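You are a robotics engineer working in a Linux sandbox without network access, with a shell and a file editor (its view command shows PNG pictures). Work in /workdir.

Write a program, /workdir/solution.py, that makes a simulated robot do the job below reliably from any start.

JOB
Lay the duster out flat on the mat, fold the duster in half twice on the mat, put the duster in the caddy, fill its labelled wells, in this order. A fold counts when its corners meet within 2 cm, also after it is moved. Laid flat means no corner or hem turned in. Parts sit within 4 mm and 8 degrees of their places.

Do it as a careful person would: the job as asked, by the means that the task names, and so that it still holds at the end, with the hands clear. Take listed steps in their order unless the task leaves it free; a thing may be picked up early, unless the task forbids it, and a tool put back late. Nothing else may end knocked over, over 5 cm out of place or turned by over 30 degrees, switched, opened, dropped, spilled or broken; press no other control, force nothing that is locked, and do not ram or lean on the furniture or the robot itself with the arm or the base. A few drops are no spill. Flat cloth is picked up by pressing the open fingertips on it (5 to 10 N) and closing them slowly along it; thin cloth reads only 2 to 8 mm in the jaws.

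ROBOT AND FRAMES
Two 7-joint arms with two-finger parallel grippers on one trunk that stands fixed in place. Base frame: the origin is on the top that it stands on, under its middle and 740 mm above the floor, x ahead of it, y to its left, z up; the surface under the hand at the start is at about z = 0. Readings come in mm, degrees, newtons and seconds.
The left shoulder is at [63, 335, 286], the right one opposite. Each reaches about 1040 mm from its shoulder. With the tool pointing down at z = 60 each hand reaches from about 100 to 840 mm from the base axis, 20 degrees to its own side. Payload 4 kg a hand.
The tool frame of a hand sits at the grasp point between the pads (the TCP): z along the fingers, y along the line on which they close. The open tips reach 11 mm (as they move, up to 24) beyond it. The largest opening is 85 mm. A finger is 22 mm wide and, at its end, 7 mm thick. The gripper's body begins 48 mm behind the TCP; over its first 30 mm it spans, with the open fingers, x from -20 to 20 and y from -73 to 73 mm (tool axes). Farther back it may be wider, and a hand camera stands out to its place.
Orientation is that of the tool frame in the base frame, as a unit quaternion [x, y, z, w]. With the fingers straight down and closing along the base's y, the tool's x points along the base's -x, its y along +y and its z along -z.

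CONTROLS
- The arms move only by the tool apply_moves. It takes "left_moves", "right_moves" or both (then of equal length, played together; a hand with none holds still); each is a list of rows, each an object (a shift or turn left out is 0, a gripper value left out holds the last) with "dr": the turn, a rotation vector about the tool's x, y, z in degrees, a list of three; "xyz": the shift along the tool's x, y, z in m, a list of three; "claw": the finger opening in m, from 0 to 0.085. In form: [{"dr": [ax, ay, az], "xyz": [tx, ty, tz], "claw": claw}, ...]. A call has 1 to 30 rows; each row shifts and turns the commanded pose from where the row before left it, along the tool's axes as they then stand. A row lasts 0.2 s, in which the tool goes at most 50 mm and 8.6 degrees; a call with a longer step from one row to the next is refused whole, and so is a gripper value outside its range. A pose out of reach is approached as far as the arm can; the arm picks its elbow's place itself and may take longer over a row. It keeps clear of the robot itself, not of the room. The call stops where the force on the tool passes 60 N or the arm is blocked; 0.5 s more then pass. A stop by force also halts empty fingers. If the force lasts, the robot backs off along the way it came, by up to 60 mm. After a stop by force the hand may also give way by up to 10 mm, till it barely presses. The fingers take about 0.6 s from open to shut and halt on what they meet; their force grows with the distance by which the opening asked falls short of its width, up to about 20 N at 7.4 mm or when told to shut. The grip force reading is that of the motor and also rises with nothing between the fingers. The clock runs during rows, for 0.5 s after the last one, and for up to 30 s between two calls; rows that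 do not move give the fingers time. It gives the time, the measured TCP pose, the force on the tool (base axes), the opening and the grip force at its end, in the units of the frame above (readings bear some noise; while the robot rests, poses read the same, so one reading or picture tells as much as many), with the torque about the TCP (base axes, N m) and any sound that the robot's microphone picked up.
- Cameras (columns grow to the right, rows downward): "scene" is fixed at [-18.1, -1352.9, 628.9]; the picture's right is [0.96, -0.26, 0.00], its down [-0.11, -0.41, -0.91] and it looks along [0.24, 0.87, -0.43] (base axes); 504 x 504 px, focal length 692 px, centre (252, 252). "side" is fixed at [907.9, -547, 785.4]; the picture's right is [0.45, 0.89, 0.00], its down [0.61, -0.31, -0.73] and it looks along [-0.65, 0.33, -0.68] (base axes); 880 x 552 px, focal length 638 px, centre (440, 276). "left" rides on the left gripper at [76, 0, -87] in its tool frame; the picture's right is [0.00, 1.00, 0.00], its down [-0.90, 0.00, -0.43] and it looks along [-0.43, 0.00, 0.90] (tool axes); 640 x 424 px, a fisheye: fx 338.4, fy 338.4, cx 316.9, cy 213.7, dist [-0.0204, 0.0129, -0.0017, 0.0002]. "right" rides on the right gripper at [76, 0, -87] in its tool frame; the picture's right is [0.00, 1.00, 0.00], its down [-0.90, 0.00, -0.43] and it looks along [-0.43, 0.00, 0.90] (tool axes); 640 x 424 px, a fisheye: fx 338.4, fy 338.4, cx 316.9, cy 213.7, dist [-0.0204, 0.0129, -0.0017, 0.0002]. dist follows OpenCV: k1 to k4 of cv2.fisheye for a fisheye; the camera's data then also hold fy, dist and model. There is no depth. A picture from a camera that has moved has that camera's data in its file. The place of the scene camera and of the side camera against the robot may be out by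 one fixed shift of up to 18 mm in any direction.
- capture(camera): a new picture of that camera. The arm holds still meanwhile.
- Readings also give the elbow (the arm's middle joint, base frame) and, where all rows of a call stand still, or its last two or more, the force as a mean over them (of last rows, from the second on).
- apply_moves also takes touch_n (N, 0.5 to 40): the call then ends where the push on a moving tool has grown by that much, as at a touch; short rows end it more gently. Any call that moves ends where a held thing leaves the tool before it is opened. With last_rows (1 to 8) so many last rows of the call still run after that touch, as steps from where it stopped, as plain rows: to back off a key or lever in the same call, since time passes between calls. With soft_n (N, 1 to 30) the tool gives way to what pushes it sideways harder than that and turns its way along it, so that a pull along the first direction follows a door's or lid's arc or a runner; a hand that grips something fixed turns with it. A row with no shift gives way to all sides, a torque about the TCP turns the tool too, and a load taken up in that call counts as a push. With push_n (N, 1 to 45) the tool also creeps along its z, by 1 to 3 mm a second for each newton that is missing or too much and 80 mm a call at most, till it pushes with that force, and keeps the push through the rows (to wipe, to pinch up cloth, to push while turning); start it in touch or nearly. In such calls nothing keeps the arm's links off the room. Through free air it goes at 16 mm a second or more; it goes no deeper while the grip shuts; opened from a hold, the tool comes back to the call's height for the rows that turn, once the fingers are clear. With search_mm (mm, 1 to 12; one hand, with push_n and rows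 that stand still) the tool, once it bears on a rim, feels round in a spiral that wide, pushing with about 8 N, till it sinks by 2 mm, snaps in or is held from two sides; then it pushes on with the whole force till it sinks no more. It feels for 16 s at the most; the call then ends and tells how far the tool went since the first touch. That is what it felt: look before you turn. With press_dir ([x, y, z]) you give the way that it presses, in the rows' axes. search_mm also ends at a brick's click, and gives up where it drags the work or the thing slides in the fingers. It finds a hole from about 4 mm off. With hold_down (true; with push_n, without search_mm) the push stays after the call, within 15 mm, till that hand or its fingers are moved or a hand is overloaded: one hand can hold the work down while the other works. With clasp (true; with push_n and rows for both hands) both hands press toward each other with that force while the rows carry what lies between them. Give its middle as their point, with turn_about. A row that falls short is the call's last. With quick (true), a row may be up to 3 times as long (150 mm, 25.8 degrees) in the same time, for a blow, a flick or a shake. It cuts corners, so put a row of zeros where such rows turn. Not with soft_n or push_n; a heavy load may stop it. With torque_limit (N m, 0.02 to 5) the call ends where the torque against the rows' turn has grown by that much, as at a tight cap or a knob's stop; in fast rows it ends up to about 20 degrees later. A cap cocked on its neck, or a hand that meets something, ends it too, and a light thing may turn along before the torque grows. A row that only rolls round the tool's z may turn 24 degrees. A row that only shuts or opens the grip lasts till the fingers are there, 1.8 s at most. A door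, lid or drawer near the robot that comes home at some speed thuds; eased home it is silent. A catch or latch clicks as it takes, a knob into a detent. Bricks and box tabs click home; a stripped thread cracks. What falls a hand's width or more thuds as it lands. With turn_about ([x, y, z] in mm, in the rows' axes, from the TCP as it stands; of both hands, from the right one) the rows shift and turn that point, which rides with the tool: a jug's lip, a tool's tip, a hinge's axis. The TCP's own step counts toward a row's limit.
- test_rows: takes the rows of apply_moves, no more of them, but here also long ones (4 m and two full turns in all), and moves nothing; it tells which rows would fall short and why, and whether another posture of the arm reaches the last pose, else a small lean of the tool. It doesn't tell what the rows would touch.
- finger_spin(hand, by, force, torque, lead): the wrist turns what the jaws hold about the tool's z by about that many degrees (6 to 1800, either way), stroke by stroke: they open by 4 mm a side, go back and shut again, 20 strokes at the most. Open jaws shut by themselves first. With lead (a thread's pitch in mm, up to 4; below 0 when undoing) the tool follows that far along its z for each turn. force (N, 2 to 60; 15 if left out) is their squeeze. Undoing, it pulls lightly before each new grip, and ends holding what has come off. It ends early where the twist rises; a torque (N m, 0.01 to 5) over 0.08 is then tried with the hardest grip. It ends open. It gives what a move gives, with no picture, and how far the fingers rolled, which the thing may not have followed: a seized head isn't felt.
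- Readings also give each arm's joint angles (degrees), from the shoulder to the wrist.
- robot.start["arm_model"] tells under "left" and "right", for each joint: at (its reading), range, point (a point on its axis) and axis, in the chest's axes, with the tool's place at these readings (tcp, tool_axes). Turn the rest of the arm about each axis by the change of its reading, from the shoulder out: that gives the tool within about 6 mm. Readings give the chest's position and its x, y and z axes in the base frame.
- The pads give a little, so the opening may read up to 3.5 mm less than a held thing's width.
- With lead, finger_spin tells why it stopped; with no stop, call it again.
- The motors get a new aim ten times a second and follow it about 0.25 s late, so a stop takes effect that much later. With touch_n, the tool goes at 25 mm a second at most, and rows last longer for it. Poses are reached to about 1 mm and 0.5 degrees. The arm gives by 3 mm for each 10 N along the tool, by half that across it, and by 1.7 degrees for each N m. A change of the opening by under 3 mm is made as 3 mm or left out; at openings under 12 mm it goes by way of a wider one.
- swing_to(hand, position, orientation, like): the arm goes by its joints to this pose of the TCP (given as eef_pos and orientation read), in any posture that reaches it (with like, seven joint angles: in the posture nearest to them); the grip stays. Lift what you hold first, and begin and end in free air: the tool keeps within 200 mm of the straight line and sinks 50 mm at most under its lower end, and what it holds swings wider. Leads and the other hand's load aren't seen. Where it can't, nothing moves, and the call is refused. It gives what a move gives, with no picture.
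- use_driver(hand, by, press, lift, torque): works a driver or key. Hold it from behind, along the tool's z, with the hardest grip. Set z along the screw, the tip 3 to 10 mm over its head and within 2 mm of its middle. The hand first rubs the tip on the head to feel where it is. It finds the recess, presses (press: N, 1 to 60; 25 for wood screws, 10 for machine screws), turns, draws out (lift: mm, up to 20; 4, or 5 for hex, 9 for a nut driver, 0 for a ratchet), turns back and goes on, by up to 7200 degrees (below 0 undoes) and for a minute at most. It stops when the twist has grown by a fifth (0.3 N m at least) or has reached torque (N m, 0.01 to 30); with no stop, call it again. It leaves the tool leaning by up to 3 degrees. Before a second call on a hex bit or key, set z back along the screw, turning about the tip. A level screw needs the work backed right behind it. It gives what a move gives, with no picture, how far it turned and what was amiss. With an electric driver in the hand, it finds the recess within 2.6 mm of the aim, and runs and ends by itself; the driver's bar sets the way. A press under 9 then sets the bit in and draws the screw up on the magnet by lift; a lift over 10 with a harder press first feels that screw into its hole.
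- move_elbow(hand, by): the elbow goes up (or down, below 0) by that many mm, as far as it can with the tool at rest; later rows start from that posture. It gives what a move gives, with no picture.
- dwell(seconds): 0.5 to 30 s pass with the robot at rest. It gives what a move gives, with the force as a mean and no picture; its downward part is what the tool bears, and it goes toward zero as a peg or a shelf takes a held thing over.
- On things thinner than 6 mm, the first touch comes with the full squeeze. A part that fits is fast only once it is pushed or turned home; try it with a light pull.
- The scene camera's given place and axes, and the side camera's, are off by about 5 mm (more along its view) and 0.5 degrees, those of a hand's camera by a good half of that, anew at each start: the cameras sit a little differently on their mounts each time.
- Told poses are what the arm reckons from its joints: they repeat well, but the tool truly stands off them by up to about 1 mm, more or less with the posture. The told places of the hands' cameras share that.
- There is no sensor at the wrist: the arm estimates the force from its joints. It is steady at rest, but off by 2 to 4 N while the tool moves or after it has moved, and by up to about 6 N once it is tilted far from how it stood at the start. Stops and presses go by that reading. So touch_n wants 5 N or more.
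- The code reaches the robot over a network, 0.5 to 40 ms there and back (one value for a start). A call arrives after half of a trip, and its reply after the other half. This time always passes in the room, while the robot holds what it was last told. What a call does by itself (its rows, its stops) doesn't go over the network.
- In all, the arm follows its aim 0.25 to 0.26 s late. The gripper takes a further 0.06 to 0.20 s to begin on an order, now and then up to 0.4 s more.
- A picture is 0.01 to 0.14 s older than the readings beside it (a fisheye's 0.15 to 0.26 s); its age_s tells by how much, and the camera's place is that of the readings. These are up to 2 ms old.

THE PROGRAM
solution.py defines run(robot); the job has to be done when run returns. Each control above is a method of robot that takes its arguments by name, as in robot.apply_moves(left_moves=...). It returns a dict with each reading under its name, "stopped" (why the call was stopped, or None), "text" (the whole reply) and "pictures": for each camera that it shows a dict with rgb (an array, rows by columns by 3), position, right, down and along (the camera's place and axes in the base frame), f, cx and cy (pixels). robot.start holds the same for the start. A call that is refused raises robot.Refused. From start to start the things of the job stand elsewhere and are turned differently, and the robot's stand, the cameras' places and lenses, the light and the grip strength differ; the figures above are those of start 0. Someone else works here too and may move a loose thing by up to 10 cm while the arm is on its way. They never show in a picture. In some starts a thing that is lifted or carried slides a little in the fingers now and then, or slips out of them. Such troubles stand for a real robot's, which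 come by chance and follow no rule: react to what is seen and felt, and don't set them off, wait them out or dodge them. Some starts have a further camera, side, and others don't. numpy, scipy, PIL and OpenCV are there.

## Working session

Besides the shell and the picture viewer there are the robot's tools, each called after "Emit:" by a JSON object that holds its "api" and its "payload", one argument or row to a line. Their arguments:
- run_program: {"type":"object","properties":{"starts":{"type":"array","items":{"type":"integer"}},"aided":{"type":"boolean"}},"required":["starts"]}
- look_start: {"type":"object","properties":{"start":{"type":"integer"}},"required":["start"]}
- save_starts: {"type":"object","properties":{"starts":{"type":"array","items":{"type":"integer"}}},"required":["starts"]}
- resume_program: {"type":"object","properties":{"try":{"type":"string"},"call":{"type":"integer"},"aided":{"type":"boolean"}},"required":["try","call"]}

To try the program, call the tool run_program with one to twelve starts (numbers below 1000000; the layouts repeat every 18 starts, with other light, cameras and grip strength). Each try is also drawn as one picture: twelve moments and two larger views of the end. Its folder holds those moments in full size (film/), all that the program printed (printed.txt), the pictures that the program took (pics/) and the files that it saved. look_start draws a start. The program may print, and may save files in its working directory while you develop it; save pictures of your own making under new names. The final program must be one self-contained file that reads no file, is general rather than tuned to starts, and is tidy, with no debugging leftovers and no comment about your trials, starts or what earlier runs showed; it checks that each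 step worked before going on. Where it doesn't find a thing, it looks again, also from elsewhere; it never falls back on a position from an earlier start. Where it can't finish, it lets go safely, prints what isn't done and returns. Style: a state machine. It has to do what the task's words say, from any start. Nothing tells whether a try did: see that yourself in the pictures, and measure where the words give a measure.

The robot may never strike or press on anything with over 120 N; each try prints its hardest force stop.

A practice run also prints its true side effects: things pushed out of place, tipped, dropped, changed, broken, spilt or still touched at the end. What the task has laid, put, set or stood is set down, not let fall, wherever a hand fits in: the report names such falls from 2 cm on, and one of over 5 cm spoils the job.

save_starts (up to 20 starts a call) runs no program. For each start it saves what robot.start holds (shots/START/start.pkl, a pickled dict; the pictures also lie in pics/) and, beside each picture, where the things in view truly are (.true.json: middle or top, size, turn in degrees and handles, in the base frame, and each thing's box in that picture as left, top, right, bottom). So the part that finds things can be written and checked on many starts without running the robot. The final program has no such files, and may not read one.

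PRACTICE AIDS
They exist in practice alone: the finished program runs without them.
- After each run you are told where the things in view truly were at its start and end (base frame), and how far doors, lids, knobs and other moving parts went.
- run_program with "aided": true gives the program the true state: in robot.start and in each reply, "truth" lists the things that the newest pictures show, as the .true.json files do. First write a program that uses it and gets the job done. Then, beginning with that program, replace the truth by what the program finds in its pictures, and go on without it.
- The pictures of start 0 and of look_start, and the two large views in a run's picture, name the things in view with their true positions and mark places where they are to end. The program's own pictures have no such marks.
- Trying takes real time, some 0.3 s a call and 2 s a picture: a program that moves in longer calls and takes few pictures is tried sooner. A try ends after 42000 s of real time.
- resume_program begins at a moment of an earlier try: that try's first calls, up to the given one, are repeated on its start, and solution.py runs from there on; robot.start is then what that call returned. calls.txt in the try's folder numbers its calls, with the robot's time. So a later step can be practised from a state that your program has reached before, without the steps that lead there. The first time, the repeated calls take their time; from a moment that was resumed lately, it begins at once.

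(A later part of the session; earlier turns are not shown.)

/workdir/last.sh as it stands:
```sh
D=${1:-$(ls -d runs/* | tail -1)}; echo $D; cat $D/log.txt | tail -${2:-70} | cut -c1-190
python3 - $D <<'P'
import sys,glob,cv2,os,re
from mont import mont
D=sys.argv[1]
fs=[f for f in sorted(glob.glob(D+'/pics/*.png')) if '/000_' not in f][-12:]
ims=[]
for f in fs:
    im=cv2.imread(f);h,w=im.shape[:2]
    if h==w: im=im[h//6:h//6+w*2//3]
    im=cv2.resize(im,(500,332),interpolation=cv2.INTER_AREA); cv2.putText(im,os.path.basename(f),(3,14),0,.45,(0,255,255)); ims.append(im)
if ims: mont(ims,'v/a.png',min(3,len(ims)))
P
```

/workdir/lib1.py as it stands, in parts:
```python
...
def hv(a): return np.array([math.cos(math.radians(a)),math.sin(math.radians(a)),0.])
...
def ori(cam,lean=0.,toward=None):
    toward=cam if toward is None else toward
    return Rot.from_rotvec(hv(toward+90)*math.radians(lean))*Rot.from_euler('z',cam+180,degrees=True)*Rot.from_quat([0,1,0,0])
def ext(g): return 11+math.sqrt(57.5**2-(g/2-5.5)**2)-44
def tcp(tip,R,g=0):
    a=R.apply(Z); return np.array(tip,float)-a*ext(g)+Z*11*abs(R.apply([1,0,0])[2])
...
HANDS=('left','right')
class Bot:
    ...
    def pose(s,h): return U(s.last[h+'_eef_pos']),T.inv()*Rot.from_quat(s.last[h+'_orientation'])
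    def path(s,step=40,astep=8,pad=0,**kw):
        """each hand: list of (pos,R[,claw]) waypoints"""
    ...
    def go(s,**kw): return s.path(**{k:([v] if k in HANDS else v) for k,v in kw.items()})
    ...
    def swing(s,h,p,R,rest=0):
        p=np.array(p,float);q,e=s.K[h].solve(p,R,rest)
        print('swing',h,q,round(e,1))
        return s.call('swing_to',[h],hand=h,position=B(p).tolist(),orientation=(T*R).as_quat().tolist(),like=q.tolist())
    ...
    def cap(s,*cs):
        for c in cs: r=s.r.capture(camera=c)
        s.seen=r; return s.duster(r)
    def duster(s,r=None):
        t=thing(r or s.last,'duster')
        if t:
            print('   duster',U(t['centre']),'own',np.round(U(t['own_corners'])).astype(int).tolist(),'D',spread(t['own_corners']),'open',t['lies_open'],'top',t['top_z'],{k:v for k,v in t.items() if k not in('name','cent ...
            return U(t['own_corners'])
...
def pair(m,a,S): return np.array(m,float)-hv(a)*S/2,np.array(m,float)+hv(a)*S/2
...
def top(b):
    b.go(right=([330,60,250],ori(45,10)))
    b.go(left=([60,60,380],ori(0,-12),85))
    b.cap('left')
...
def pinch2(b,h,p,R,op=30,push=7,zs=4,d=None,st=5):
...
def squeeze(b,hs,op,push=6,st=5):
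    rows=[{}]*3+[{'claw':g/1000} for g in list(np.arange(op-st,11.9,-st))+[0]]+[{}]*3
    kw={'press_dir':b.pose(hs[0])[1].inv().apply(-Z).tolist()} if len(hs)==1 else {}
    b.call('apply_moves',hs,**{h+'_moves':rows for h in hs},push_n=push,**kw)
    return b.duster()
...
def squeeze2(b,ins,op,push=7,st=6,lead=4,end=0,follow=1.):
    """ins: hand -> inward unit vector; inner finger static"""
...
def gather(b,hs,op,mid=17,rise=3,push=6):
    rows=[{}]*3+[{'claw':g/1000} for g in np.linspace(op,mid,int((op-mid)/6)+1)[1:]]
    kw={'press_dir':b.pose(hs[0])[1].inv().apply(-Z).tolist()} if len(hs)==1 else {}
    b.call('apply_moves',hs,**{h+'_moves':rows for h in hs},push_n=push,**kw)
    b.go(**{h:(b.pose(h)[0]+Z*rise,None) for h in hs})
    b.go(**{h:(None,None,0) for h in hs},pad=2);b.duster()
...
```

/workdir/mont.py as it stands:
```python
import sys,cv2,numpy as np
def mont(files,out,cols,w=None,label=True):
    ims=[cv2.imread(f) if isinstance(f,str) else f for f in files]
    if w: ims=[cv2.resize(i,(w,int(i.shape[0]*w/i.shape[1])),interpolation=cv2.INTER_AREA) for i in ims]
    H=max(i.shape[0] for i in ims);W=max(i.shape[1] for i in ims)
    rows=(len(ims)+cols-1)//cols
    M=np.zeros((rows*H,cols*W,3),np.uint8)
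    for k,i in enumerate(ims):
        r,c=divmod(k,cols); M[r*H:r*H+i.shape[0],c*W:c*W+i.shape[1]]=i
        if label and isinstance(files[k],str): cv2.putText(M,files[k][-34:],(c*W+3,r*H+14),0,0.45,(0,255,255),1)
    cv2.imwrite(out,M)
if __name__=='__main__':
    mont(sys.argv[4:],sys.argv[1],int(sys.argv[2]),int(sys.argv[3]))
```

View /workdir/v/a.png

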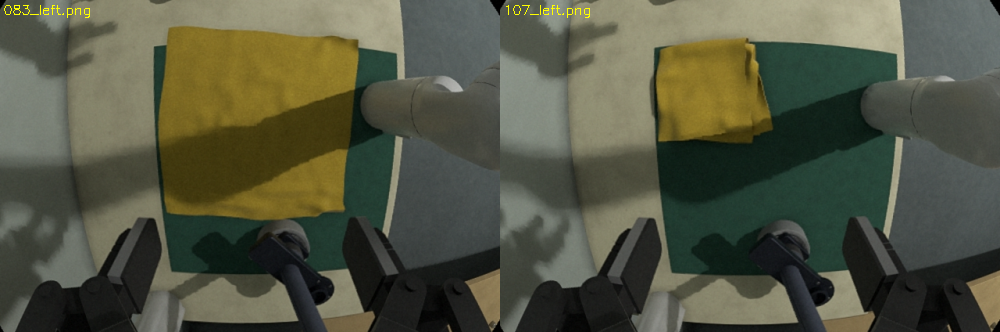

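```bash
cd /workdir && for r in 018 019 020 021 022 023 024 025 026 027 028 029; do echo "== $r"; grep -E "^S ?[=,]|^op ?=|^S,op" runs/${r}_start4/solution.py; grep -E "duster|gap=[0-9]\.[0-9] " runs/${r}_start4/log.txt | sed -E 's/F=\[[^]]*\] //; s/J=.*//; s/rt=[0-9]+ //' | uniq | cut -c1-130 | tail -12; done
```

```text
== 018
   duster [ 84.1 139.3   5. ] own [[267, 226, 1], [266, 212, 2], [-88, 223, 3], [-78, 224, 22]] open 0.5 top 22.0 {}
t=157.3 r [235.  130.8  27.7] gap=2.0 g=9.6 
   duster [ 85.6 139.3   5. ] own [[276, 206, 11], [266, 195, 8], [-87, 223, 3], [-77, 226, 20]] open 0.48 top 20.0 {}
t=160.2 r [ 85.3 132.7 156.9] gap=2.0 g=10.1 
   duster [ 60.1 142.1  23. ] own [[147, 181, 122], [203, 230, 10], [-87, 223, 3], [-77, 226, 21]] open 0.39 top 147.0 {}
t=164.2 r [  3.6 135.  126.3] gap=2.0 g=9.7 
   duster [ 37.5 145.   19. ] own [[-21, 221, 105], [149, 251, 1], [-87, 223, 3], [-77, 226, 21]] open 0.36 top 116.0 {}
t=165.0 r [  3.7 135.1 126.5] gap=2.0 g=9.5 
   duster [ 37.5 145.   19. ] own [[-18, 222, 104], [149, 251, 1], [-87, 223, 3], [-77, 226, 21]] open 0.36 top 117.0 {}
   duster [ 36.8 144.2   9. ] own [[28, 218, 11], [149, 251, 1], [-87, 223, 3], [-76, 226, 21]] open 0.36 top 43.0 {}
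== 019
   duster [ 84.1 139.3   5. ] own [[267, 226, 1], [266, 212, 2], [-88, 223, 3], [-78, 224, 22]] open 0.5 top 22.0 {}
t=161.8 r [236.  183.4  28. ] gap=3.6 g=2.5 
   duster [ 96.2 145.7   6. ] own [[253, 212, 2], [250, 202, 1], [-81, 222, 3], [-71, 225, 21]] open 0.47 top 29.0 {}
t=168.0 l [-62.2 197.8  28.3] gap=2.0 g=24.8 
   duster [ 93.3 149.9   6. ] own [[253, 212, 2], [250, 202, 1], [-66, 209, 2], [-61, 225, 14]] open 0.47 top 27.0 {}
t=169.6 l [-52.6 188.5  95.4] gap=2.0 g=24.5 
t=169.6 r [225.3 172.1  94.2] gap=1.7 g=25.2 
   duster [ 90.5 151.3  19. ] own [[222, 216, 75], [260, 218, 1], [-81, 225, 7], [-59, 218, 69]] open 0.46 top 96.0 {}
== 020
   duster [ 84.1 139.3   5. ] own [[267, 226, 1], [266, 212, 2], [-88, 223, 3], [-78, 224, 22]] open 0.5 top 22.0 {}
t=155.4 r [209.  156.8  28.4] gap=3.9 g=7.9 
   duster [ 84.9 138.6   6. ] own [[231, 180, 3], [224, 169, 3], [-87, 223, 3], [-76, 225, 21]] open 0.46 top 32.0 {}
t=161.0 l [-51.8 187.9  27.9] gap=2.8 g=24.8 
   duster [ 84.9 137.2   6. ] own [[231, 180, 3], [224, 169, 3], [-55, 194, 3], [-50, 190, 22]] open 0.45 top 32.0 {}
t=162.6 l [-41.8 177.6  96. ] gap=2.8 g=25.4 
t=162.6 r [197.8 144.5  95. ] gap=3.9 g=7.4 
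   duster [ 83.4 135.8  33. ] own [[221, 165, 58], [213, 158, 50], [-42, 193, 60], [-40, 180, 90]] open 0.4 top 99.0 {}
== 021
   duster [79.2 43.8  4. ] own [[247, -142, 15], [269, 206, 1], [-87, 224, 3], [-90, -128, 5]] open 0.98 top 15.0 {}
t=141.6 l [-45.5  46.   27.7] gap=2.5 g=2.8 
t=141.6 r [215.1  33.2  27.4] gap=2.5 g=5.2 
   duster [79.9 41.7  5. ] own [[256, -126, 9], [267, 190, 1], [-88, 207, 3], [-91, -114, 4]] open 0.9 top 31.0 {}
t=144.1 l [-36.6  40.5 216.6] gap=2.5 g=3.1 
t=144.1 r [221.3  41.5 218.3] gap=2.5 g=5.3 
   duster [ 88.4  38.9 113. ] own [[270, 16, 37], [258, 49, 29], [-74, 58, 27], [-76, 24, 28]] open 0.1 top 208.0 {}
t=147.8 l [-53.  211.7  36. ] gap=2.5 g=2.5 
t=147.8 r [206.3 210.7  34.6] gap=2.5 g=5.3 
   duster [ 71.4 133.6   5. ] own [[256, 49, 13], [252, 57, 1], [-103, 54, 3], [-96, 48, 8]] open 0.49 top 25.0 {}
   duster [ 72.1 134.4   5. ] own [[256, 49, 13], [251, 56, 1], [-103, 54, 3], [-96, 48, 7]] open 0.51 top 18.0 {}
== 022
   duster [ 72.1 134.4   5. ] own [[256, 49, 13], [251, 56, 1], [-103, 54, 3], [-96, 48, 7]] open 0.51 top 18.0 {}
t=167.0 r [ 76.  141.9  28.3] gap=3.1 g=25.6 
   duster [ 72.1 135.8   7. ] own [[231, 49, 14], [234, 57, 3], [-85, 58, 3], [-77, 52, 7]] open 0.45 top 42.0 {}
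t=170.3 r [ 77.2 142.  221.3] gap=3.1 g=25.2 
   duster [ 77.8 137.2 125. ] own [[106, 35, 57], [87, 54, 32], [70, 78, 23], [57, 78, 34]] open 0.08 top 219.0 {}
t=174.2 r [200.7 140.4  40.4] gap=3.1 g=24.9 
   duster [136.5 137.9  11. ] own [[89, 33, 10], [49, 59, 5], [30, 82, 3], [33, 81, 6]] open 0.27 top 56.0 {}
   duster [137.9 139.3  10. ] own [[89, 33, 10], [49, 59, 5], [30, 82, 3], [33, 81, 6]] open 0.29 top 45.0 {}
== 023
   duster [ 72.1 134.4   5. ] own [[256, 49, 13], [251, 56, 1], [-103, 54, 3], [-96, 48, 7]] open 0.51 top 18.0 {}
== 024
   duster [ 72.1 134.4   5. ] own [[256, 49, 13], [251, 56, 1], [-103, 54, 3], [-96, 48, 7]] open 0.51 top 18.0 {}
== 025
   duster [ 72.1 134.4   5. ] own [[256, 49, 13], [251, 56, 1], [-103, 54, 3], [-96, 48, 7]] open 0.51 top 18.0 {}
t=168.3 l [ 79.1 207.5  29.1] gap=6.4 g=6.4 
t=168.3 r [77.1 77.1 28.4] gap=6.7 g=7.5 
   duster [ 74.2 132.2   5. ] own [[231, 45, 15], [230, 52, 3], [-78, 49, 3], [-68, 42, 7]] open 0.44 top 27.0 {}
t=170.9 l [ 76.2 208.9 217.2] gap=5.3 g=1.8 
t=170.9 r [ 76.8  77.4 217.8] gap=5.3 g=3.1 
   duster [ 75.7 132.2 125. ] own [[89, 17, 71], [78, 64, 28], [66, 63, 29], [62, 45, 51]] open 0.07 top 212.0 {}
t=175.0 l [203.9 209.2  38.6] gap=5.3 g=3.1 
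t=175.0 r [206.1  75.5  37.1] gap=5.3 g=3.9 
   duster [142.8 132.9   9. ] own [[95, 18, 4], [48, 66, 3], [45, 66, 5], [59, 49, 9]] open 0.26 top 32.0 {}
   duster [142.8 132.9   8. ] own [[95, 18, 3], [47, 66, 3], [45, 66, 5], [59, 48, 9]] open 0.28 top 39.0 {}
   duster [144.2 132.9   8. ] own [[95, 18, 3], [47, 66, 3], [45, 66, 5], [59, 48, 8]] open 0.3 top 28.0 {}
== 026
S=128;op=44;mid=0;push=7
   duster [ 72.1 134.4   5. ] own [[256, 49, 13], [251, 56, 1], [-103, 54, 3], [-96, 48, 7]] open 0.51 top 18.0 {}
t=167.8 l [ 77.9 207.7  29.4] gap=7.6 g=16.9 
t=167.8 r [77.2 76.7 28. ] gap=2.8 g=3.8 
   duster [ 72.1 134.4   5. ] own [[237, 46, 14], [240, 55, 3], [-93, 58, 3], [-81, 48, 6]] open 0.47 top 21.0 {}
t=170.6 l [ 75.2 208.6 217.7] gap=3.9 g=7.7 
t=170.6 r [ 75.9  77.1 216. ] gap=2.8 g=3.2 
   duster [ 71.4 160.5 111. ] own [[92, 55, 31], [120, 115, 3], [57, 129, 3], [56, 81, 30]] open 0.12 top 207.0 {}
t=174.7 l [200.4 209.   40. ] gap=3.9 g=7.4 
t=174.7 r [200.1  75.9  37.8] gap=2.8 g=3.2 
   duster [123. 157.  12.] own [[71, 44, 4], [78, 112, 3], [39, 129, 3], [39, 69, 3]] open 0.29 top 29.0 {}
   duster [119.5 156.3  11. ] own [[72, 41, 3], [80, 112, 3], [36, 128, 3], [38, 66, 3]] open 0.3 top 37.0 {}
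   duster [120.2 157.   11. ] own [[72, 41, 3], [80, 112, 3], [36, 128, 3], [38, 66, 3]] open 0.31 top 35.0 {}
== 027
S=128;op=70;mid=28;rise=14;push=6
   duster [ 70.  133.6   6. ] own [[235, 52, 14], [231, 56, 3], [-85, 47, 3], [-78, 41, 7]] open 0.46 top 36.0 {}
t=164.5 l [ 76.8 209.4  36.4] gap=3.9 g=24.7 
t=164.5 r [77.1 77.7 37. ] gap=3.9 g=24.8 
   duster [ 68.6 132.2   7. ] own [[225, 54, 14], [230, 66, 3], [-74, 38, 3], [-62, 32, 7]] open 0.44 top 36.0 {}
t=167.1 l [ 76.9 209.3 219.9] gap=3.6 g=25.3 
t=167.1 r [ 76.7  77.3 218. ] gap=3.1 g=25.1 
   duster [ 73.5 132.9 124. ] own [[86, 57, 42], [72, 83, 27], [65, 37, 34], [61, 37, 48]] open 0.07 top 217.0 {}
t=171.2 l [200.  208.7  40.9] gap=3.6 g=24.5 
t=171.2 r [201.6  76.3  40.9] gap=3.9 g=24.7 
   duster [139.3 130.8   9. ] own [[121, 52, 3], [47, 80, 3], [52, 30, 3], [62, 30, 6]] open 0.25 top 39.0 {}
   duster [142.1 129.4   8. ] own [[123, 51, 3], [49, 78, 3], [54, 28, 3], [65, 28, 6]] open 0.28 top 33.0 {}
   duster [143.5 129.4   8. ] own [[123, 51, 3], [49, 78, 3], [55, 28, 3], [65, 28, 6]] open 0.29 top 24.0 {}
== 028
   duster [ 72.1 132.9   5. ] own [[235, 44, 15], [231, 49, 3], [-84, 50, 3], [-77, 45, 7]] open 0.46 top 26.0 {}
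   duster [ 72.8 133.6   5. ] own [[240, 49, 14], [235, 53, 3], [-84, 50, 3], [-77, 45, 7]] open 0.46 top 28.0 {}
t=169.9 l [ 74.5 208.7  33.1] gap=8.4 g=20.1 
t=169.9 r [76.7 76.9 31.7] gap=5.3 g=5.1 
   duster [ 75.  132.9   5. ] own [[239, 51, 15], [236, 55, 3], [-78, 46, 3], [-69, 40, 7]] open 0.45 top 28.0 {}
t=172.4 l [ 76.4 209.4 220.2] gap=7.3 g=18.3 
t=172.4 r [ 75.   77.1 218.7] gap=4.8 g=4.2 
   duster [ 72.8 139.3 122. ] own [[83, 49, 36], [69, 69, 25], [60, 69, 29], [58, 54, 43]] open 0.07 top 214.0 {}
t=178.3 l [-10.  209.7  42.2] gap=7.6 g=18.6 
t=178.3 r [-10.6  76.1  40.7] gap=4.8 g=4.1 
   duster [ 55.9 139.3   8. ] own [[153, 48, 9], [155, 67, 4], [144, 74, 3], [127, 54, 3]] open 0.25 top 36.0 {}
   duster [ 55.2 138.6   7. ] own [[153, 48, 8], [155, 67, 4], [144, 74, 3], [127, 54, 3]] open 0.27 top 37.0 {}
== 029
   duster [ 72.1 134.4   5. ] own [[256, 49, 13], [251, 56, 1], [-103, 54, 3], [-96, 48, 7]] open 0.51 top 18.0 {}
t=169.9 l [ 77.4 208.   29.6] gap=8.1 g=15.4 
t=169.9 r [76.3 77.3 28.7] gap=4.5 g=2.8 
   duster [ 72.8 132.2   5. ] own [[232, 42, 14], [240, 54, 3], [-83, 48, 3], [-76, 42, 8]] open 0.47 top 22.0 {}
t=172.6 l [ 74.4 208.3 218.4] gap=4.5 g=5.6 
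t=172.6 r [ 75.2  77.  218.4] gap=2.8 g=24.8 
   duster [ 71.4 160.5 114. ] own [[86, 28, 63], [115, 116, 3], [19, 187, 3], [57, 72, 41]] open 0.12 top 209.0 {}
t=178.6 l [-10.9 209.6  42.3] gap=4.5 g=5.1 
t=178.6 r [-10.5  76.2  39.9] gap=2.8 g=24.7 
   duster [ 60.1 170.4  12. ] own [[144, 45, 8], [190, 139, 3], [124, 208, 3], [112, 77, 8]] open 0.33 top 38.0 {}
   duster [ 60.1 170.4  11. ] own [[148, 47, 9], [191, 140, 3], [125, 209, 3], [112, 77, 6]] open 0.35 top 37.0 {}
```

```bash
cd /workdir && cat > e35.py <<'E'
def run(robot):
    b=Bot(robot)
    c=b.duster(robot.start)
    RL=ori(90,20);RR=ori(90,12);S=135;op=66
    def W(*ws,op=0,c=None):
        o={'left':[],'right':[]}
        for u,v,z in ws:
            l,r=pair([u,v,z],-90,S);o['left'].append((tcp(l,RL,op),RL,c));o['right'].append((tcp(r,RR,op),RR,c))
        return o
    u0=-60;v0=140
    b.go(left=([-60,260,170],RL,op),right=([60,90,170],RR,op))
    b.path(**W((u0,v0,110),(u0,v0,9),op=op))
    gather(b,HANDS,op,20,5)
    b.cap('right')
    b.path(**W((-55,v0,80),(-45,v0,200),(-40,v0,335)),step=25);b.duster()
    b.cap('side')
    b.path(**W((-10,v0,318),(60,v0,280),(140,v0,215),(205,v0,140)),step=25);c=b.duster()
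    b.cap('side')
    ue=c[:2,0].mean()+38;ve=c[:2,1].mean()+88
    b.path(**W((160,v0,125),(ue+50,ve,75),(ue,ve,18)),step=20);b.duster()
    b.cap('side')
    b.go(left=(None,None,45),right=(None,None,45),pad=1);b.duster()
    b.go(left=(b.pose('left')[0]+[0,25,80],None,60),right=(b.pose('right')[0]+[0,15,80],None,60))
    top(b)
E
cat lib1.py e35.py > solution.py
```

```text
(no output)
```

Emit:
{"api": "resume_program", "payload": {
  "try": "021_start4",
  "call": 77,
  "aided": true
}}

```text
start 4: the program ran to its end; ended at 187 s after 17 calls; force stops 0; side effects: none; picture: runs/042_start4/film.png
truly, at the start (base frame, mm): duster middle [393.0, -526.0, 17.0], its own corners [[247.0, -512.0, 12.0], [364.0, -676.0, 5.0], [498.0, -587.0, 5.0], [402.0, -381.0, 5.0]], 34% lying open; mat top [110.0, -103.0, 2.0], turned 45.0 degrees; caddy top [391.0, -525.0, 4.0], turned 34.0 degrees; caddy middle [423.0, -503.0, 13.0], turned -56.0 degrees; tool oil dropper middle [174.0, -436.0, 54.0], turned -32.0 degrees; polish tin middle [396.0, -254.0, 23.0], turned 71.0 degrees; grease stick middle [266.0, -404.0, 40.0], turned 110.0 degrees; round brush middle [287.0, -322.0, 53.0], turned -50.0 degrees; deep twenty-four socket middle [585.0, -682.0, 33.0], turned -57.0 degrees; spark plug socket middle [641.0, -623.0, 32.0], turned -66.0 degrees; short thirty-two socket middle [524.0, -744.0, 19.0], turned 151.0 degrees; tall socket extension middle [639.0, -740.0, 63.0], turned -75.0 degrees; deep eighteen socket middle [576.0, -797.0, 33.0], turned 165.0 degrees; drive adaptor middle [705.0, -565.0, 20.0], turned -58.0 degrees; deep twenty-seven socket middle [699.0, -679.0, 33.0], turned -60.0 degrees; short twenty-four socket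 middle [756.0, -619.0, 19.0], turned 175.0 degrees
truly, at the end (base frame, mm): duster middle [298.0, -95.0, 12.0], its own corners [[184.0, -114.0, 4.0], [189.0, -82.0, 4.0], [208.0, -105.0, 7.0], [208.0, -122.0, 6.0]], 24% lying open; mat top [110.0, -103.0, 2.0], turned 45.0 degrees; caddy top [391.0, -525.0, 4.0], turned 34.0 degrees; caddy middle [423.0, -503.0, 13.0], turned -56.0 degrees; tool oil dropper middle [601.0, -171.0, 54.0], turned 146.0 degrees; polish tin middle [488.0, -234.0, 23.0], turned 67.0 degrees; grease stick middle [652.0, -227.0, 40.0], turned -96.0 degrees; round brush middle [708.0, -276.0, 53.0], turned 85.0 degrees
```

```bash
cd /workdir && cat > brief.sh <<'E'
sh last.sh "$1" 200 | sed -E 's/F=\[[^]]*\] //; s/elb=\[[^]]*\]//; s/rt=[0-9]+ //' | uniq | grep -E "${2:-duster|gap=[0-9]\.[0-9] |runs|stop|#}" | uniq | cut -c1-150
E
sh brief.sh
```

```text
runs/042_start4
   duster [ 72.1 134.4   5. ] own [[256, 49, 13], [251, 56, 1], [-103, 54, 3], [-96, 48, 7]] D (359, 359) open 0.51 top 18.0 {}
t=169.2 l [-59.8 211.8  32.8] gap=4.8 g=6.1 J=[ 32  34  -4 137 -57  22 -24]  
   duster [ 47.4 133.6   6. ] own [[223, 52, 14], [219, 58, 3], [-92, 65, 3], [-85, 55, 15]] D (316, 316) open 0.44 top 33.0 {}
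t=172.5 l [-40.2 215.1 361.4] gap=4.8 g=6.2 J=[ 46  -1  10 101 -19  84 -78]  
   duster [-33.2 135.1 225. ] own [[-22, 45, 53], [-33, 64, 48], [-65, 64, 311], [-47, 52, 318]] D (47, 271) open 0.07 top 360.0 {}
   duster [-33.2 135.1 225. ] own [[-21, 45, 53], [-33, 64, 48], [-65, 64, 311], [-47, 52, 318]] D (48, 271) open 0.08 top 360.0 {}
t=176.1 l [204.3 214.9 165.4] gap=4.8 g=7.1 J=[ 45  41  10  78 -29  68 -70]  
   duster [175.4 134.4  61. ] own [[60, 46, 3], [41, 72, 4], [178, 62, 117], [195, 51, 123]] D (156, 196) open 0.25 top 164.0 {}
t=178.6 l [ 89.6 222.7  44.8] gap=4.8 g=6.0 J=[ 40  40   4 109 -37  40 -51]  
   duster [127.3 138.6  11. ] own [[60, 45, 4], [40, 71, 3], [73, 66, 7], [80, 60, 9]] D (41, 42) open 0.24 top 43.0 {}
   duster [128.7 138.6  12. ] own [[60, 45, 4], [41, 71, 4], [71, 68, 7], [84, 56, 6]] D (46, 46) open 0.24 top 49.0 {}
   duster [127.3 138.6  12. ] own [[60, 45, 4], [41, 71, 4], [71, 68, 7], [83, 56, 6]] D (44, 44) open 0.24 top 48.0 {}
```

View /workdir/v/a.png

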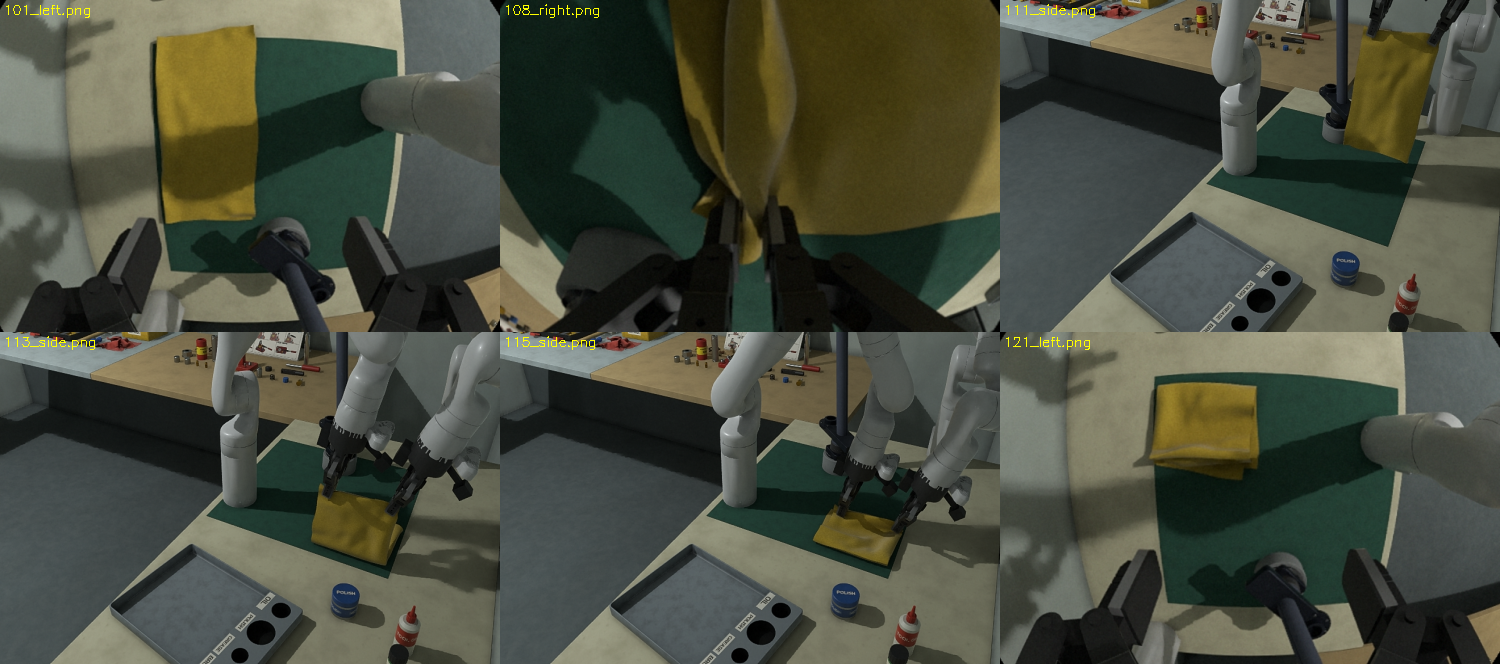

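```bash
cd /workdir && cat >> lib1.py <<'E'
def low(tip,R,g):
    """TCP such that the lower finger's lowest edge is at tip"""
    y=R.apply([0,1,0]);y=y if y[2]<0 else -y
    return np.array(tip,float)-R.apply(Z)*ext(g)-y*(g/2+7)
E
cat > e36.py <<'E'
def run(robot):
    b=Bot(robot)
    c=b.duster(robot.start)
    RL=ori(160);op=40
    b.go(right=([400,100,200],ori(90,30,0),30))
    b.swing('left',[220,214,170],RL)
    b.path(left=[(tcp([220,214,60],RL,op),RL,op),(tcp([220,214,9],RL,op),RL)])
    b.cap('left')
    squeeze2(b,{'left':hv(250)},op,push=6,lead=0,follow=.5)
    b.cap('left')
    b.go(left=(tcp([220,205,75],RL),RL),step=20);b.duster()
    R=ori(90,50,0);g=26
    b.path(right=[(low([300,150,30],R,g),R,g),(low([275,150,4],R,g),R)],step=30)
    b.cap('right','side')
    b.go(right=(low([228,150,4],R,g),R),step=15);b.duster()
    b.cap('right','side')
    b.go(right=(low([228,75,4],R,g),R),step=15);b.duster()
    b.cap('right','side')
    b.go(right=(None,None,0),pad=2);b.duster()
    b.cap('right','side')
E
cat lib1.py e36.py > solution.py
```

```text
(no output)
```

Emit:
{"api": "resume_program", "payload": {
  "try": "021_start4",
  "call": 77,
  "aided": true
}}

```text
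start 4: the program ran to its end; ended at 177 s after 19 calls; force stops 2, the hardest at 68 N; side effects: duster is still touched; picture: runs/043_start4/film.png
truly, at the start (base frame, mm): duster middle [393.0, -526.0, 17.0], its own corners [[247.0, -512.0, 12.0], [364.0, -676.0, 5.0], [498.0, -587.0, 5.0], [402.0, -381.0, 5.0]], 34% lying open; mat top [110.0, -103.0, 2.0], turned 45.0 degrees; caddy top [391.0, -525.0, 4.0], turned 34.0 degrees; caddy middle [423.0, -503.0, 13.0], turned -56.0 degrees; tool oil dropper middle [174.0, -436.0, 54.0], turned -32.0 degrees; polish tin middle [396.0, -254.0, 23.0], turned 71.0 degrees; grease stick middle [266.0, -404.0, 40.0], turned 110.0 degrees; round brush middle [287.0, -322.0, 53.0], turned -50.0 degrees; deep twenty-four socket middle [585.0, -682.0, 33.0], turned -57.0 degrees; spark plug socket middle [641.0, -623.0, 32.0], turned -66.0 degrees; short thirty-two socket middle [524.0, -744.0, 19.0], turned 151.0 degrees; tall socket extension middle [639.0, -740.0, 63.0], turned -75.0 degrees; deep eighteen socket middle [576.0, -797.0, 33.0], turned 165.0 degrees; drive adaptor middle [705.0, -565.0, 20.0], turned -58.0 degrees; deep twenty-seven socket middle [699.0, -679.0, 33.0], turned -60.0 degrees; short twenty-four socket middle [756.0, -619.0, 19.0], turned 175.0 degrees
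truly, at the end (base frame, mm): duster middle [276.0, -60.0, 14.0], its own corners [[331.0, -219.0, 7.0], [371.0, -233.0, 1.0], [95.0, -8.0, 3.0], [97.0, -17.0, 7.0]], 46% lying open; mat top [110.0, -103.0, 2.0], turned 45.0 degrees; caddy top [391.0, -525.0, 4.0], turned 34.0 degrees; caddy middle [423.0, -503.0, 13.0], turned -56.0 degrees; tool oil dropper middle [601.0, -171.0, 54.0], turned 146.0 degrees; polish tin middle [472.0, -203.0, 23.0], turned 91.0 degrees; grease stick middle [652.0, -227.0, 40.0], turned -96.0 degrees; round brush middle [708.0, -276.0, 53.0], turned 85.0 degrees
```

```bash
cd /workdir && sh brief.sh "" .
```

```text
runs/043_start4
   duster [ 72.1 134.4   5. ] own [[256, 49, 13], [251, 56, 1], [-103, 54, 3], [-96, 48, 7]] D (359, 359) open 0.51 top 18.0 {}
t=156.5 r [400.  100.8 199.6] gap=30.5 g=0.0 J=[-30  41 -35  83   1  83  43]  
swing left [  50.7   40.9    0.2   72.3   -0.1   66.7 -165.5] 0.0
t=163.7 l [220.1 214.  169.7] gap=85.1 g=0.1 J=[  52   41    2   72   -1   67 -165]  
t=165.2 l [220.3 213.3  32.3] gap=40.0 g=0.1 J=[  53   51    5   80   -5   49 -161]  
   duster [ 72.1 134.4   5. ] own [[256, 49, 13], [251, 56, 1], [-103, 54, 3], [-96, 48, 7]] D (359, 359) open 0.51 top 18.0 {}
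t=167.9 l [217.8 205.3  28.2] gap=4.5 g=2.9 J=[  54   51    5   81   -6   48 -162]  
   duster [ 77.1 139.3   5. ] own [[264, 60, 11], [258, 64, 1], [-96, 54, 3], [-89, 48, 7]] D (360, 360) open 0.48 top 22.0 {}
t=169.2 l [218.7 203.3  96.2] gap=2.8 g=24.5 J=[  55   46    6   77   -6   57 -163]  
   duster [ 89.1 148.5  15. ] own [[283, 81, 5], [276, 89, 1], [-78, 57, 3], [-70, 52, 7]] D (361, 361) open 0.46 top 88.0 {}
t=171.6 r [298.2 154.9  60.6] gap=25.5 g=0.1 J=[-24  60 -34  90  -5  66  44]  stopped in row 8 (right hand): the force on the tool passed its limit 
   duster [ 89.1 148.5  15. ] own [[282, 81, 6], [276, 89, 1], [-78, 57, 3], [-70, 52, 7]] D (361, 361) open 0.46 top 88.0 {}
t=173.2 r [257.8 153.6  59. ] gap=20.7 g=1.3 J=[-22  57 -35  98  -6  59  43]  stopped in row 5 (right hand): the force on the tool passed its limit a
   duster [ 87.7 148.5  15. ] own [[270, 106, 3], [276, 93, 1], [-78, 57, 3], [-70, 52, 7]] D (356, 356) open 0.46 top 88.0 {}
t=174.9 r [234.2  74.2  35.4] gap=18.5 g=0.3 J=[-29  62 -34 106  -4  58  49]  
   duster [ 87.  147.8  14. ] own [[244, 77, 5], [274, 89, 1], [-78, 57, 3], [-70, 52, 7]] D (354, 354) open 0.46 top 87.0 {}
t=176.7 r [234.4  74.3  35.5] gap=0.0 g=20.1 J=[-29  62 -34 106  -4  58  49]  
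   duster [ 87.  147.8  14. ] own [[238, 74, 7], [276, 93, 1], [-78, 57, 3], [-70, 52, 7]] D (356, 356) open 0.46 top 87.0 {}
```

View /workdir/v/a.png

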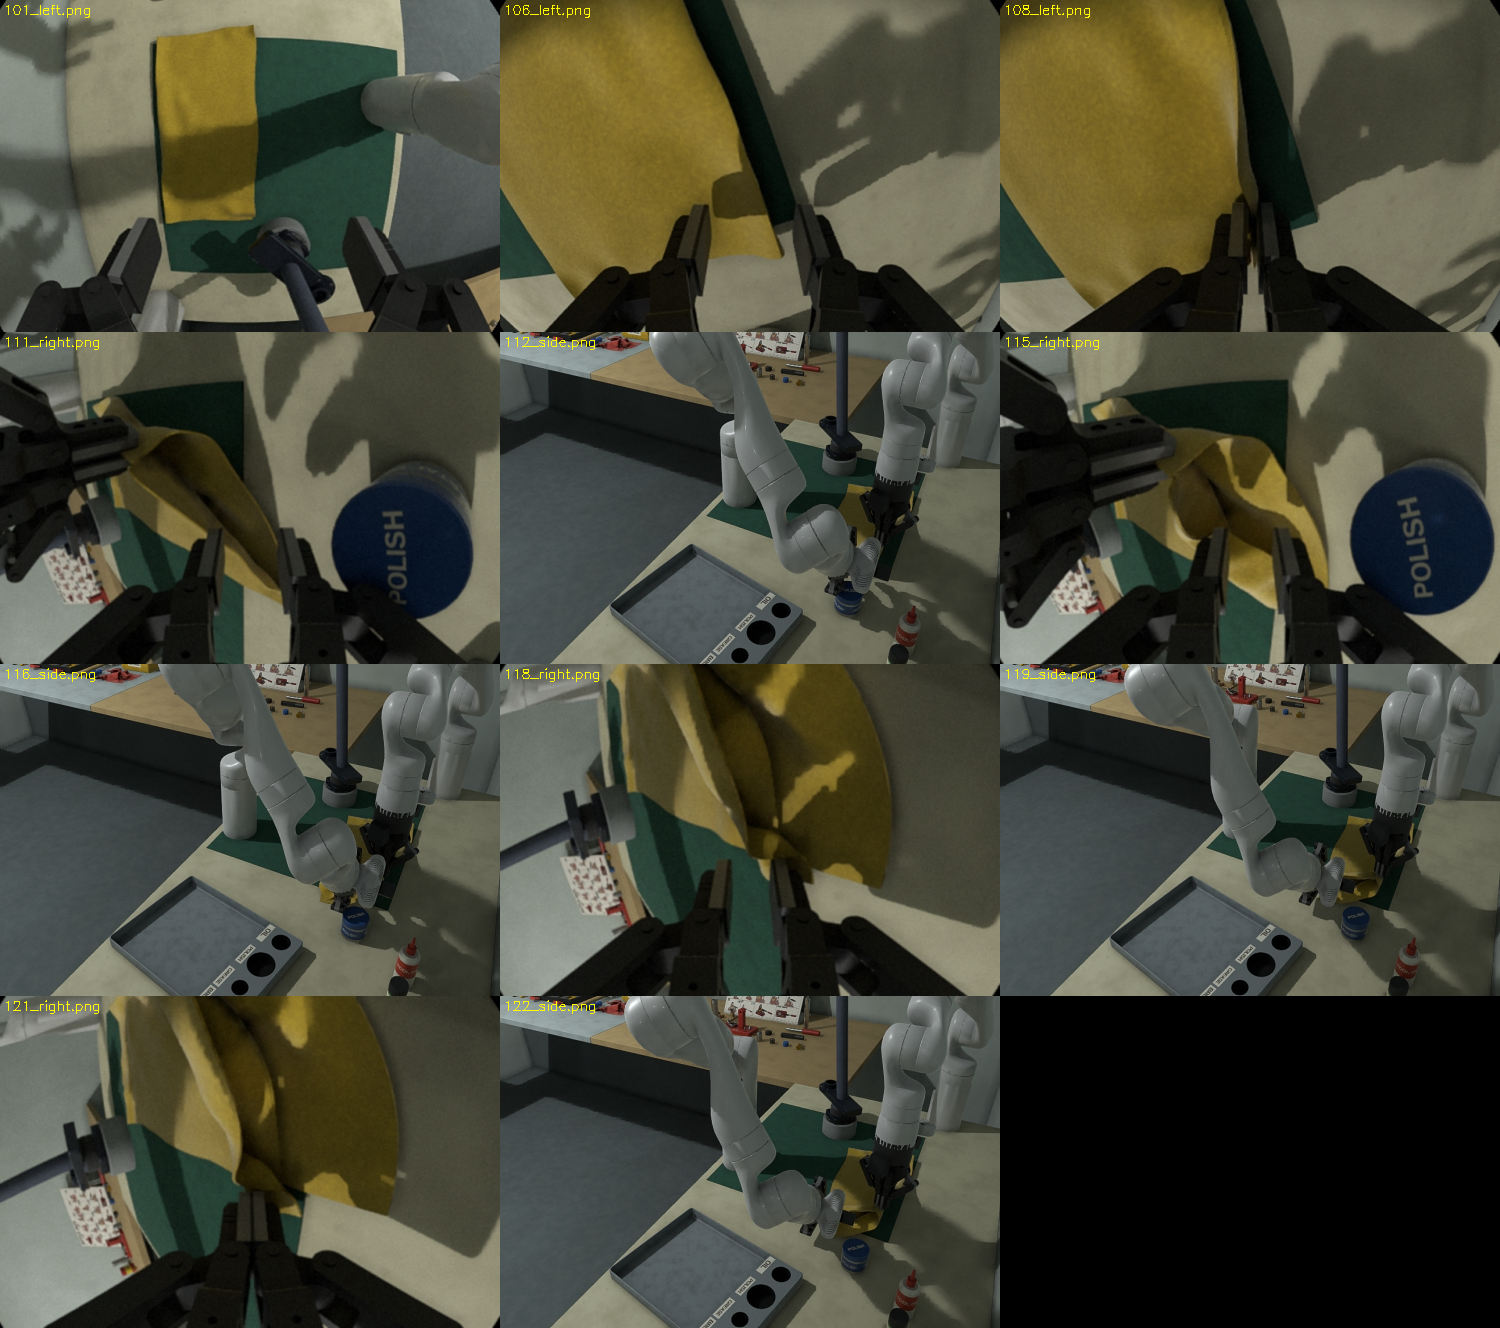

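```bash
cd /workdir && cat >> lib1.py <<'E'
def lay2(b,u0,vl,vr,sg=-1,lean=30,uend=-10,zend=14,ll=10):
    def W(*ws):
        o={'left':[],'right':[]}
        for u,z,l in ws:
            Q=Rot.from_rotvec(hv(90)*math.radians(l*sg));RL=Q*ori(90,ll);RR=Q*ori(90)
            o['left'].append((tcp([u,vl,z],RL),RL));o['right'].append((tcp([u,vr,z],RR),RR))
        return o
    b.path(**W((u0,100,0),(u0,195,0)),step=25);b.duster()
    b.cap('side')
    b.path(**W(*[(uend-sg*d,z,l) for d,z,l in[(245,190,0),(195,160,0),(125,110,lean/3),(55,52,lean*2/3),(0,zend,lean)]]),step=20);b.duster()
    b.go(left=(None,None,36),right=(None,None,36),pad=1);b.duster()
    b.go(left=(b.pose('left')[0]+[0,5,20]-b.pose('left')[1].apply(Z*60),None,60),right=(b.pose('right')[0]+Z*20-b.pose('right')[1].apply(Z*60),None,60))
    return b.duster()
E
cat > e37.py <<'E'
def run(robot):
    b=Bot(robot)
    c=b.duster(robot.start)
    R=ori(90);RL=ori(90,8)
    b.go(left=([-60,260,170],RL,36),right=([100,90,170],R,32))
    pinch2(b,'right',np.array([80,72]),R,op=32,push=5,zs=5)
    b.go(right=(tcp([80,72,14],R),R));b.go(right=(tcp([80,93,12],R),R),step=10);b.duster()
    b.go(right=(None,None,32),pad=1)
    b.go(right=([80,75,110],R,36))
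    c=b.cap('right')
    u0=(c[1,0]+c[2,0])/2;vr=(c[1,1]+c[2,1])/2+0
    b.go(left=([u0,230,110],RL),right=([u0,vr,110],R))
    b.path(left=[(tcp([u0,205,9],RL,36),RL)],right=[(tcp([u0,vr,7],R,36),R)])
    b.cap('right')
    squeeze(b,HANDS,36)
    b.cap('right')
    lay2(b,u0,205,vr+3,ll=8)
    top(b)
E
cat lib1.py e37.py > solution.py
```

```text
(no output)
```

Emit:
{"api": "resume_program", "payload": {
  "try": "021_start4",
  "call": 77,
  "aided": true
}}

```text
start 4: the program ran to its end; ended at 200 s after 21 calls; force stops 0; side effects: none; picture: runs/044_start4/film.png
truly, at the start (base frame, mm): duster middle [393.0, -526.0, 17.0], its own corners [[247.0, -512.0, 12.0], [364.0, -676.0, 5.0], [498.0, -587.0, 5.0], [402.0, -381.0, 5.0]], 34% lying open; mat top [110.0, -103.0, 2.0], turned 45.0 degrees; caddy top [391.0, -525.0, 4.0], turned 34.0 degrees; caddy middle [423.0, -503.0, 13.0], turned -56.0 degrees; tool oil dropper middle [174.0, -436.0, 54.0], turned -32.0 degrees; polish tin middle [396.0, -254.0, 23.0], turned 71.0 degrees; grease stick middle [266.0, -404.0, 40.0], turned 110.0 degrees; round brush middle [287.0, -322.0, 53.0], turned -50.0 degrees; deep twenty-four socket middle [585.0, -682.0, 33.0], turned -57.0 degrees; spark plug socket middle [641.0, -623.0, 32.0], turned -66.0 degrees; short thirty-two socket middle [524.0, -744.0, 19.0], turned 151.0 degrees; tall socket extension middle [639.0, -740.0, 63.0], turned -75.0 degrees; deep eighteen socket middle [576.0, -797.0, 33.0], turned 165.0 degrees; drive adaptor middle [705.0, -565.0, 20.0], turned -58.0 degrees; deep twenty-seven socket middle [699.0, -679.0, 33.0], turned -60.0 degrees; short twenty-four socket middle [756.0, -619.0, 19.0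], turned 175.0 degrees
truly, at the end (base frame, mm): duster middle [266.0, -68.0, 12.0], its own corners [[285.0, -204.0, 11.0], [268.0, -195.0, 3.0], [227.0, -143.0, 3.0], [228.0, -157.0, 8.0]], 26% lying open; mat top [110.0, -103.0, 2.0], turned 45.0 degrees; caddy top [391.0, -525.0, 4.0], turned 34.0 degrees; caddy middle [423.0, -503.0, 13.0], turned -56.0 degrees; tool oil dropper middle [601.0, -171.0, 54.0], turned 146.0 degrees; polish tin middle [488.0, -234.0, 23.0], turned 67.0 degrees; grease stick middle [652.0, -227.0, 40.0], turned -96.0 degrees; round brush middle [708.0, -276.0, 53.0], turned 85.0 degrees
```

```bash
cd /workdir && sh brief.sh
```

```text
runs/044_start4
   duster [ 72.1 134.4   5. ] own [[256, 49, 13], [251, 56, 1], [-103, 54, 3], [-96, 48, 7]] D (359, 359) open 0.51 top 18.0 {}
t=167.2 r [80.3 72.7 28.4] gap=2.8 g=3.6 J=[ 42  32 -16 138  40  13 -50]  
   duster [ 73.5 125.9   5. ] own [[236, 28, 12], [243, 45, 3], [-95, 45, 3], [-74, 32, 7]] D (338, 338) open 0.49 top 21.0 {}
t=167.9 r [79.8 71.4 37. ] gap=2.8 g=3.5 J=[ 40  31 -19 138  38  16 -48]  
t=169.1 r [79.5 93.  37. ] gap=2.8 g=3.3 J=[ 38  32 -21 134  37  19 -46]  
   duster [ 74.2 129.4   5. ] own [[231, 28, 12], [243, 45, 3], [-95, 45, 3], [-67, 30, 6]] D (338, 338) open 0.5 top 29.0 {}
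   duster [ 74.2 129.4   5. ] own [[233, 30, 12], [245, 46, 3], [-95, 46, 3], [-68, 31, 7]] D (341, 341) open 0.5 top 31.0 {}
   duster [ 74.2 129.4   5. ] own [[234, 29, 12], [245, 46, 2], [-95, 46, 3], [-68, 31, 7]] D (341, 341) open 0.5 top 31.0 {}
t=183.9 l [ 75.4 206.3  28.8] gap=5.3 g=6.1 J=[ 51  39   5 112 -23  30 -72]  
t=183.9 r [75.7 46.  28.3] gap=4.5 g=3.4 J=[ 48  31 -10 144  42   8 -54]  
   duster [ 73.5 130.1   6. ] own [[214, 26, 13], [232, 44, 3], [-88, 52, 3], [-62, 37, 7]] D (320, 320) open 0.44 top 33.0 {}
t=186.2 l [ 75.  208.1 218.2] gap=2.0 g=24.5 J=[ 56  20  12 100 -14  61 -84]  
t=186.2 r [ 74.2  49.2 218.5] gap=2.0 g=25.0 J=[ 11   0 -45 124   0  56 -11]  
   duster [ 75.  134.4 116. ] own [[132, 75, 19], [78, 49, 26], [69, 50, 32], [66, 40, 62]] D (74, 86) open 0.09 top 211.0 {}
   duster [ 75.  134.4 116. ] own [[132, 74, 19], [76, 49, 26], [70, 50, 32], [66, 40, 62]] D (73, 85) open 0.09 top 211.0 {}
t=191.5 l [ 13.7 208.9  60. ] gap=2.0 g=24.5 J=[ 25  34 -33 145 -31 -23 -61]  
t=191.5 r [ 7.4 49.9 54.3] gap=2.0 g=24.7 J=[ 72  38 -26 124  42  50 -86]  
   duster [ 86.3 134.4  17. ] own [[194, 53, 11], [177, 47, 3], [111, 54, 3], [121, 46, 8]] D (83, 84) open 0.25 top 53.0 {}
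   duster [ 85.6 135.1  12. ] own [[195, 52, 11], [177, 47, 3], [111, 54, 3], [122, 45, 8]] D (84, 85) open 0.26 top 31.0 {}
```

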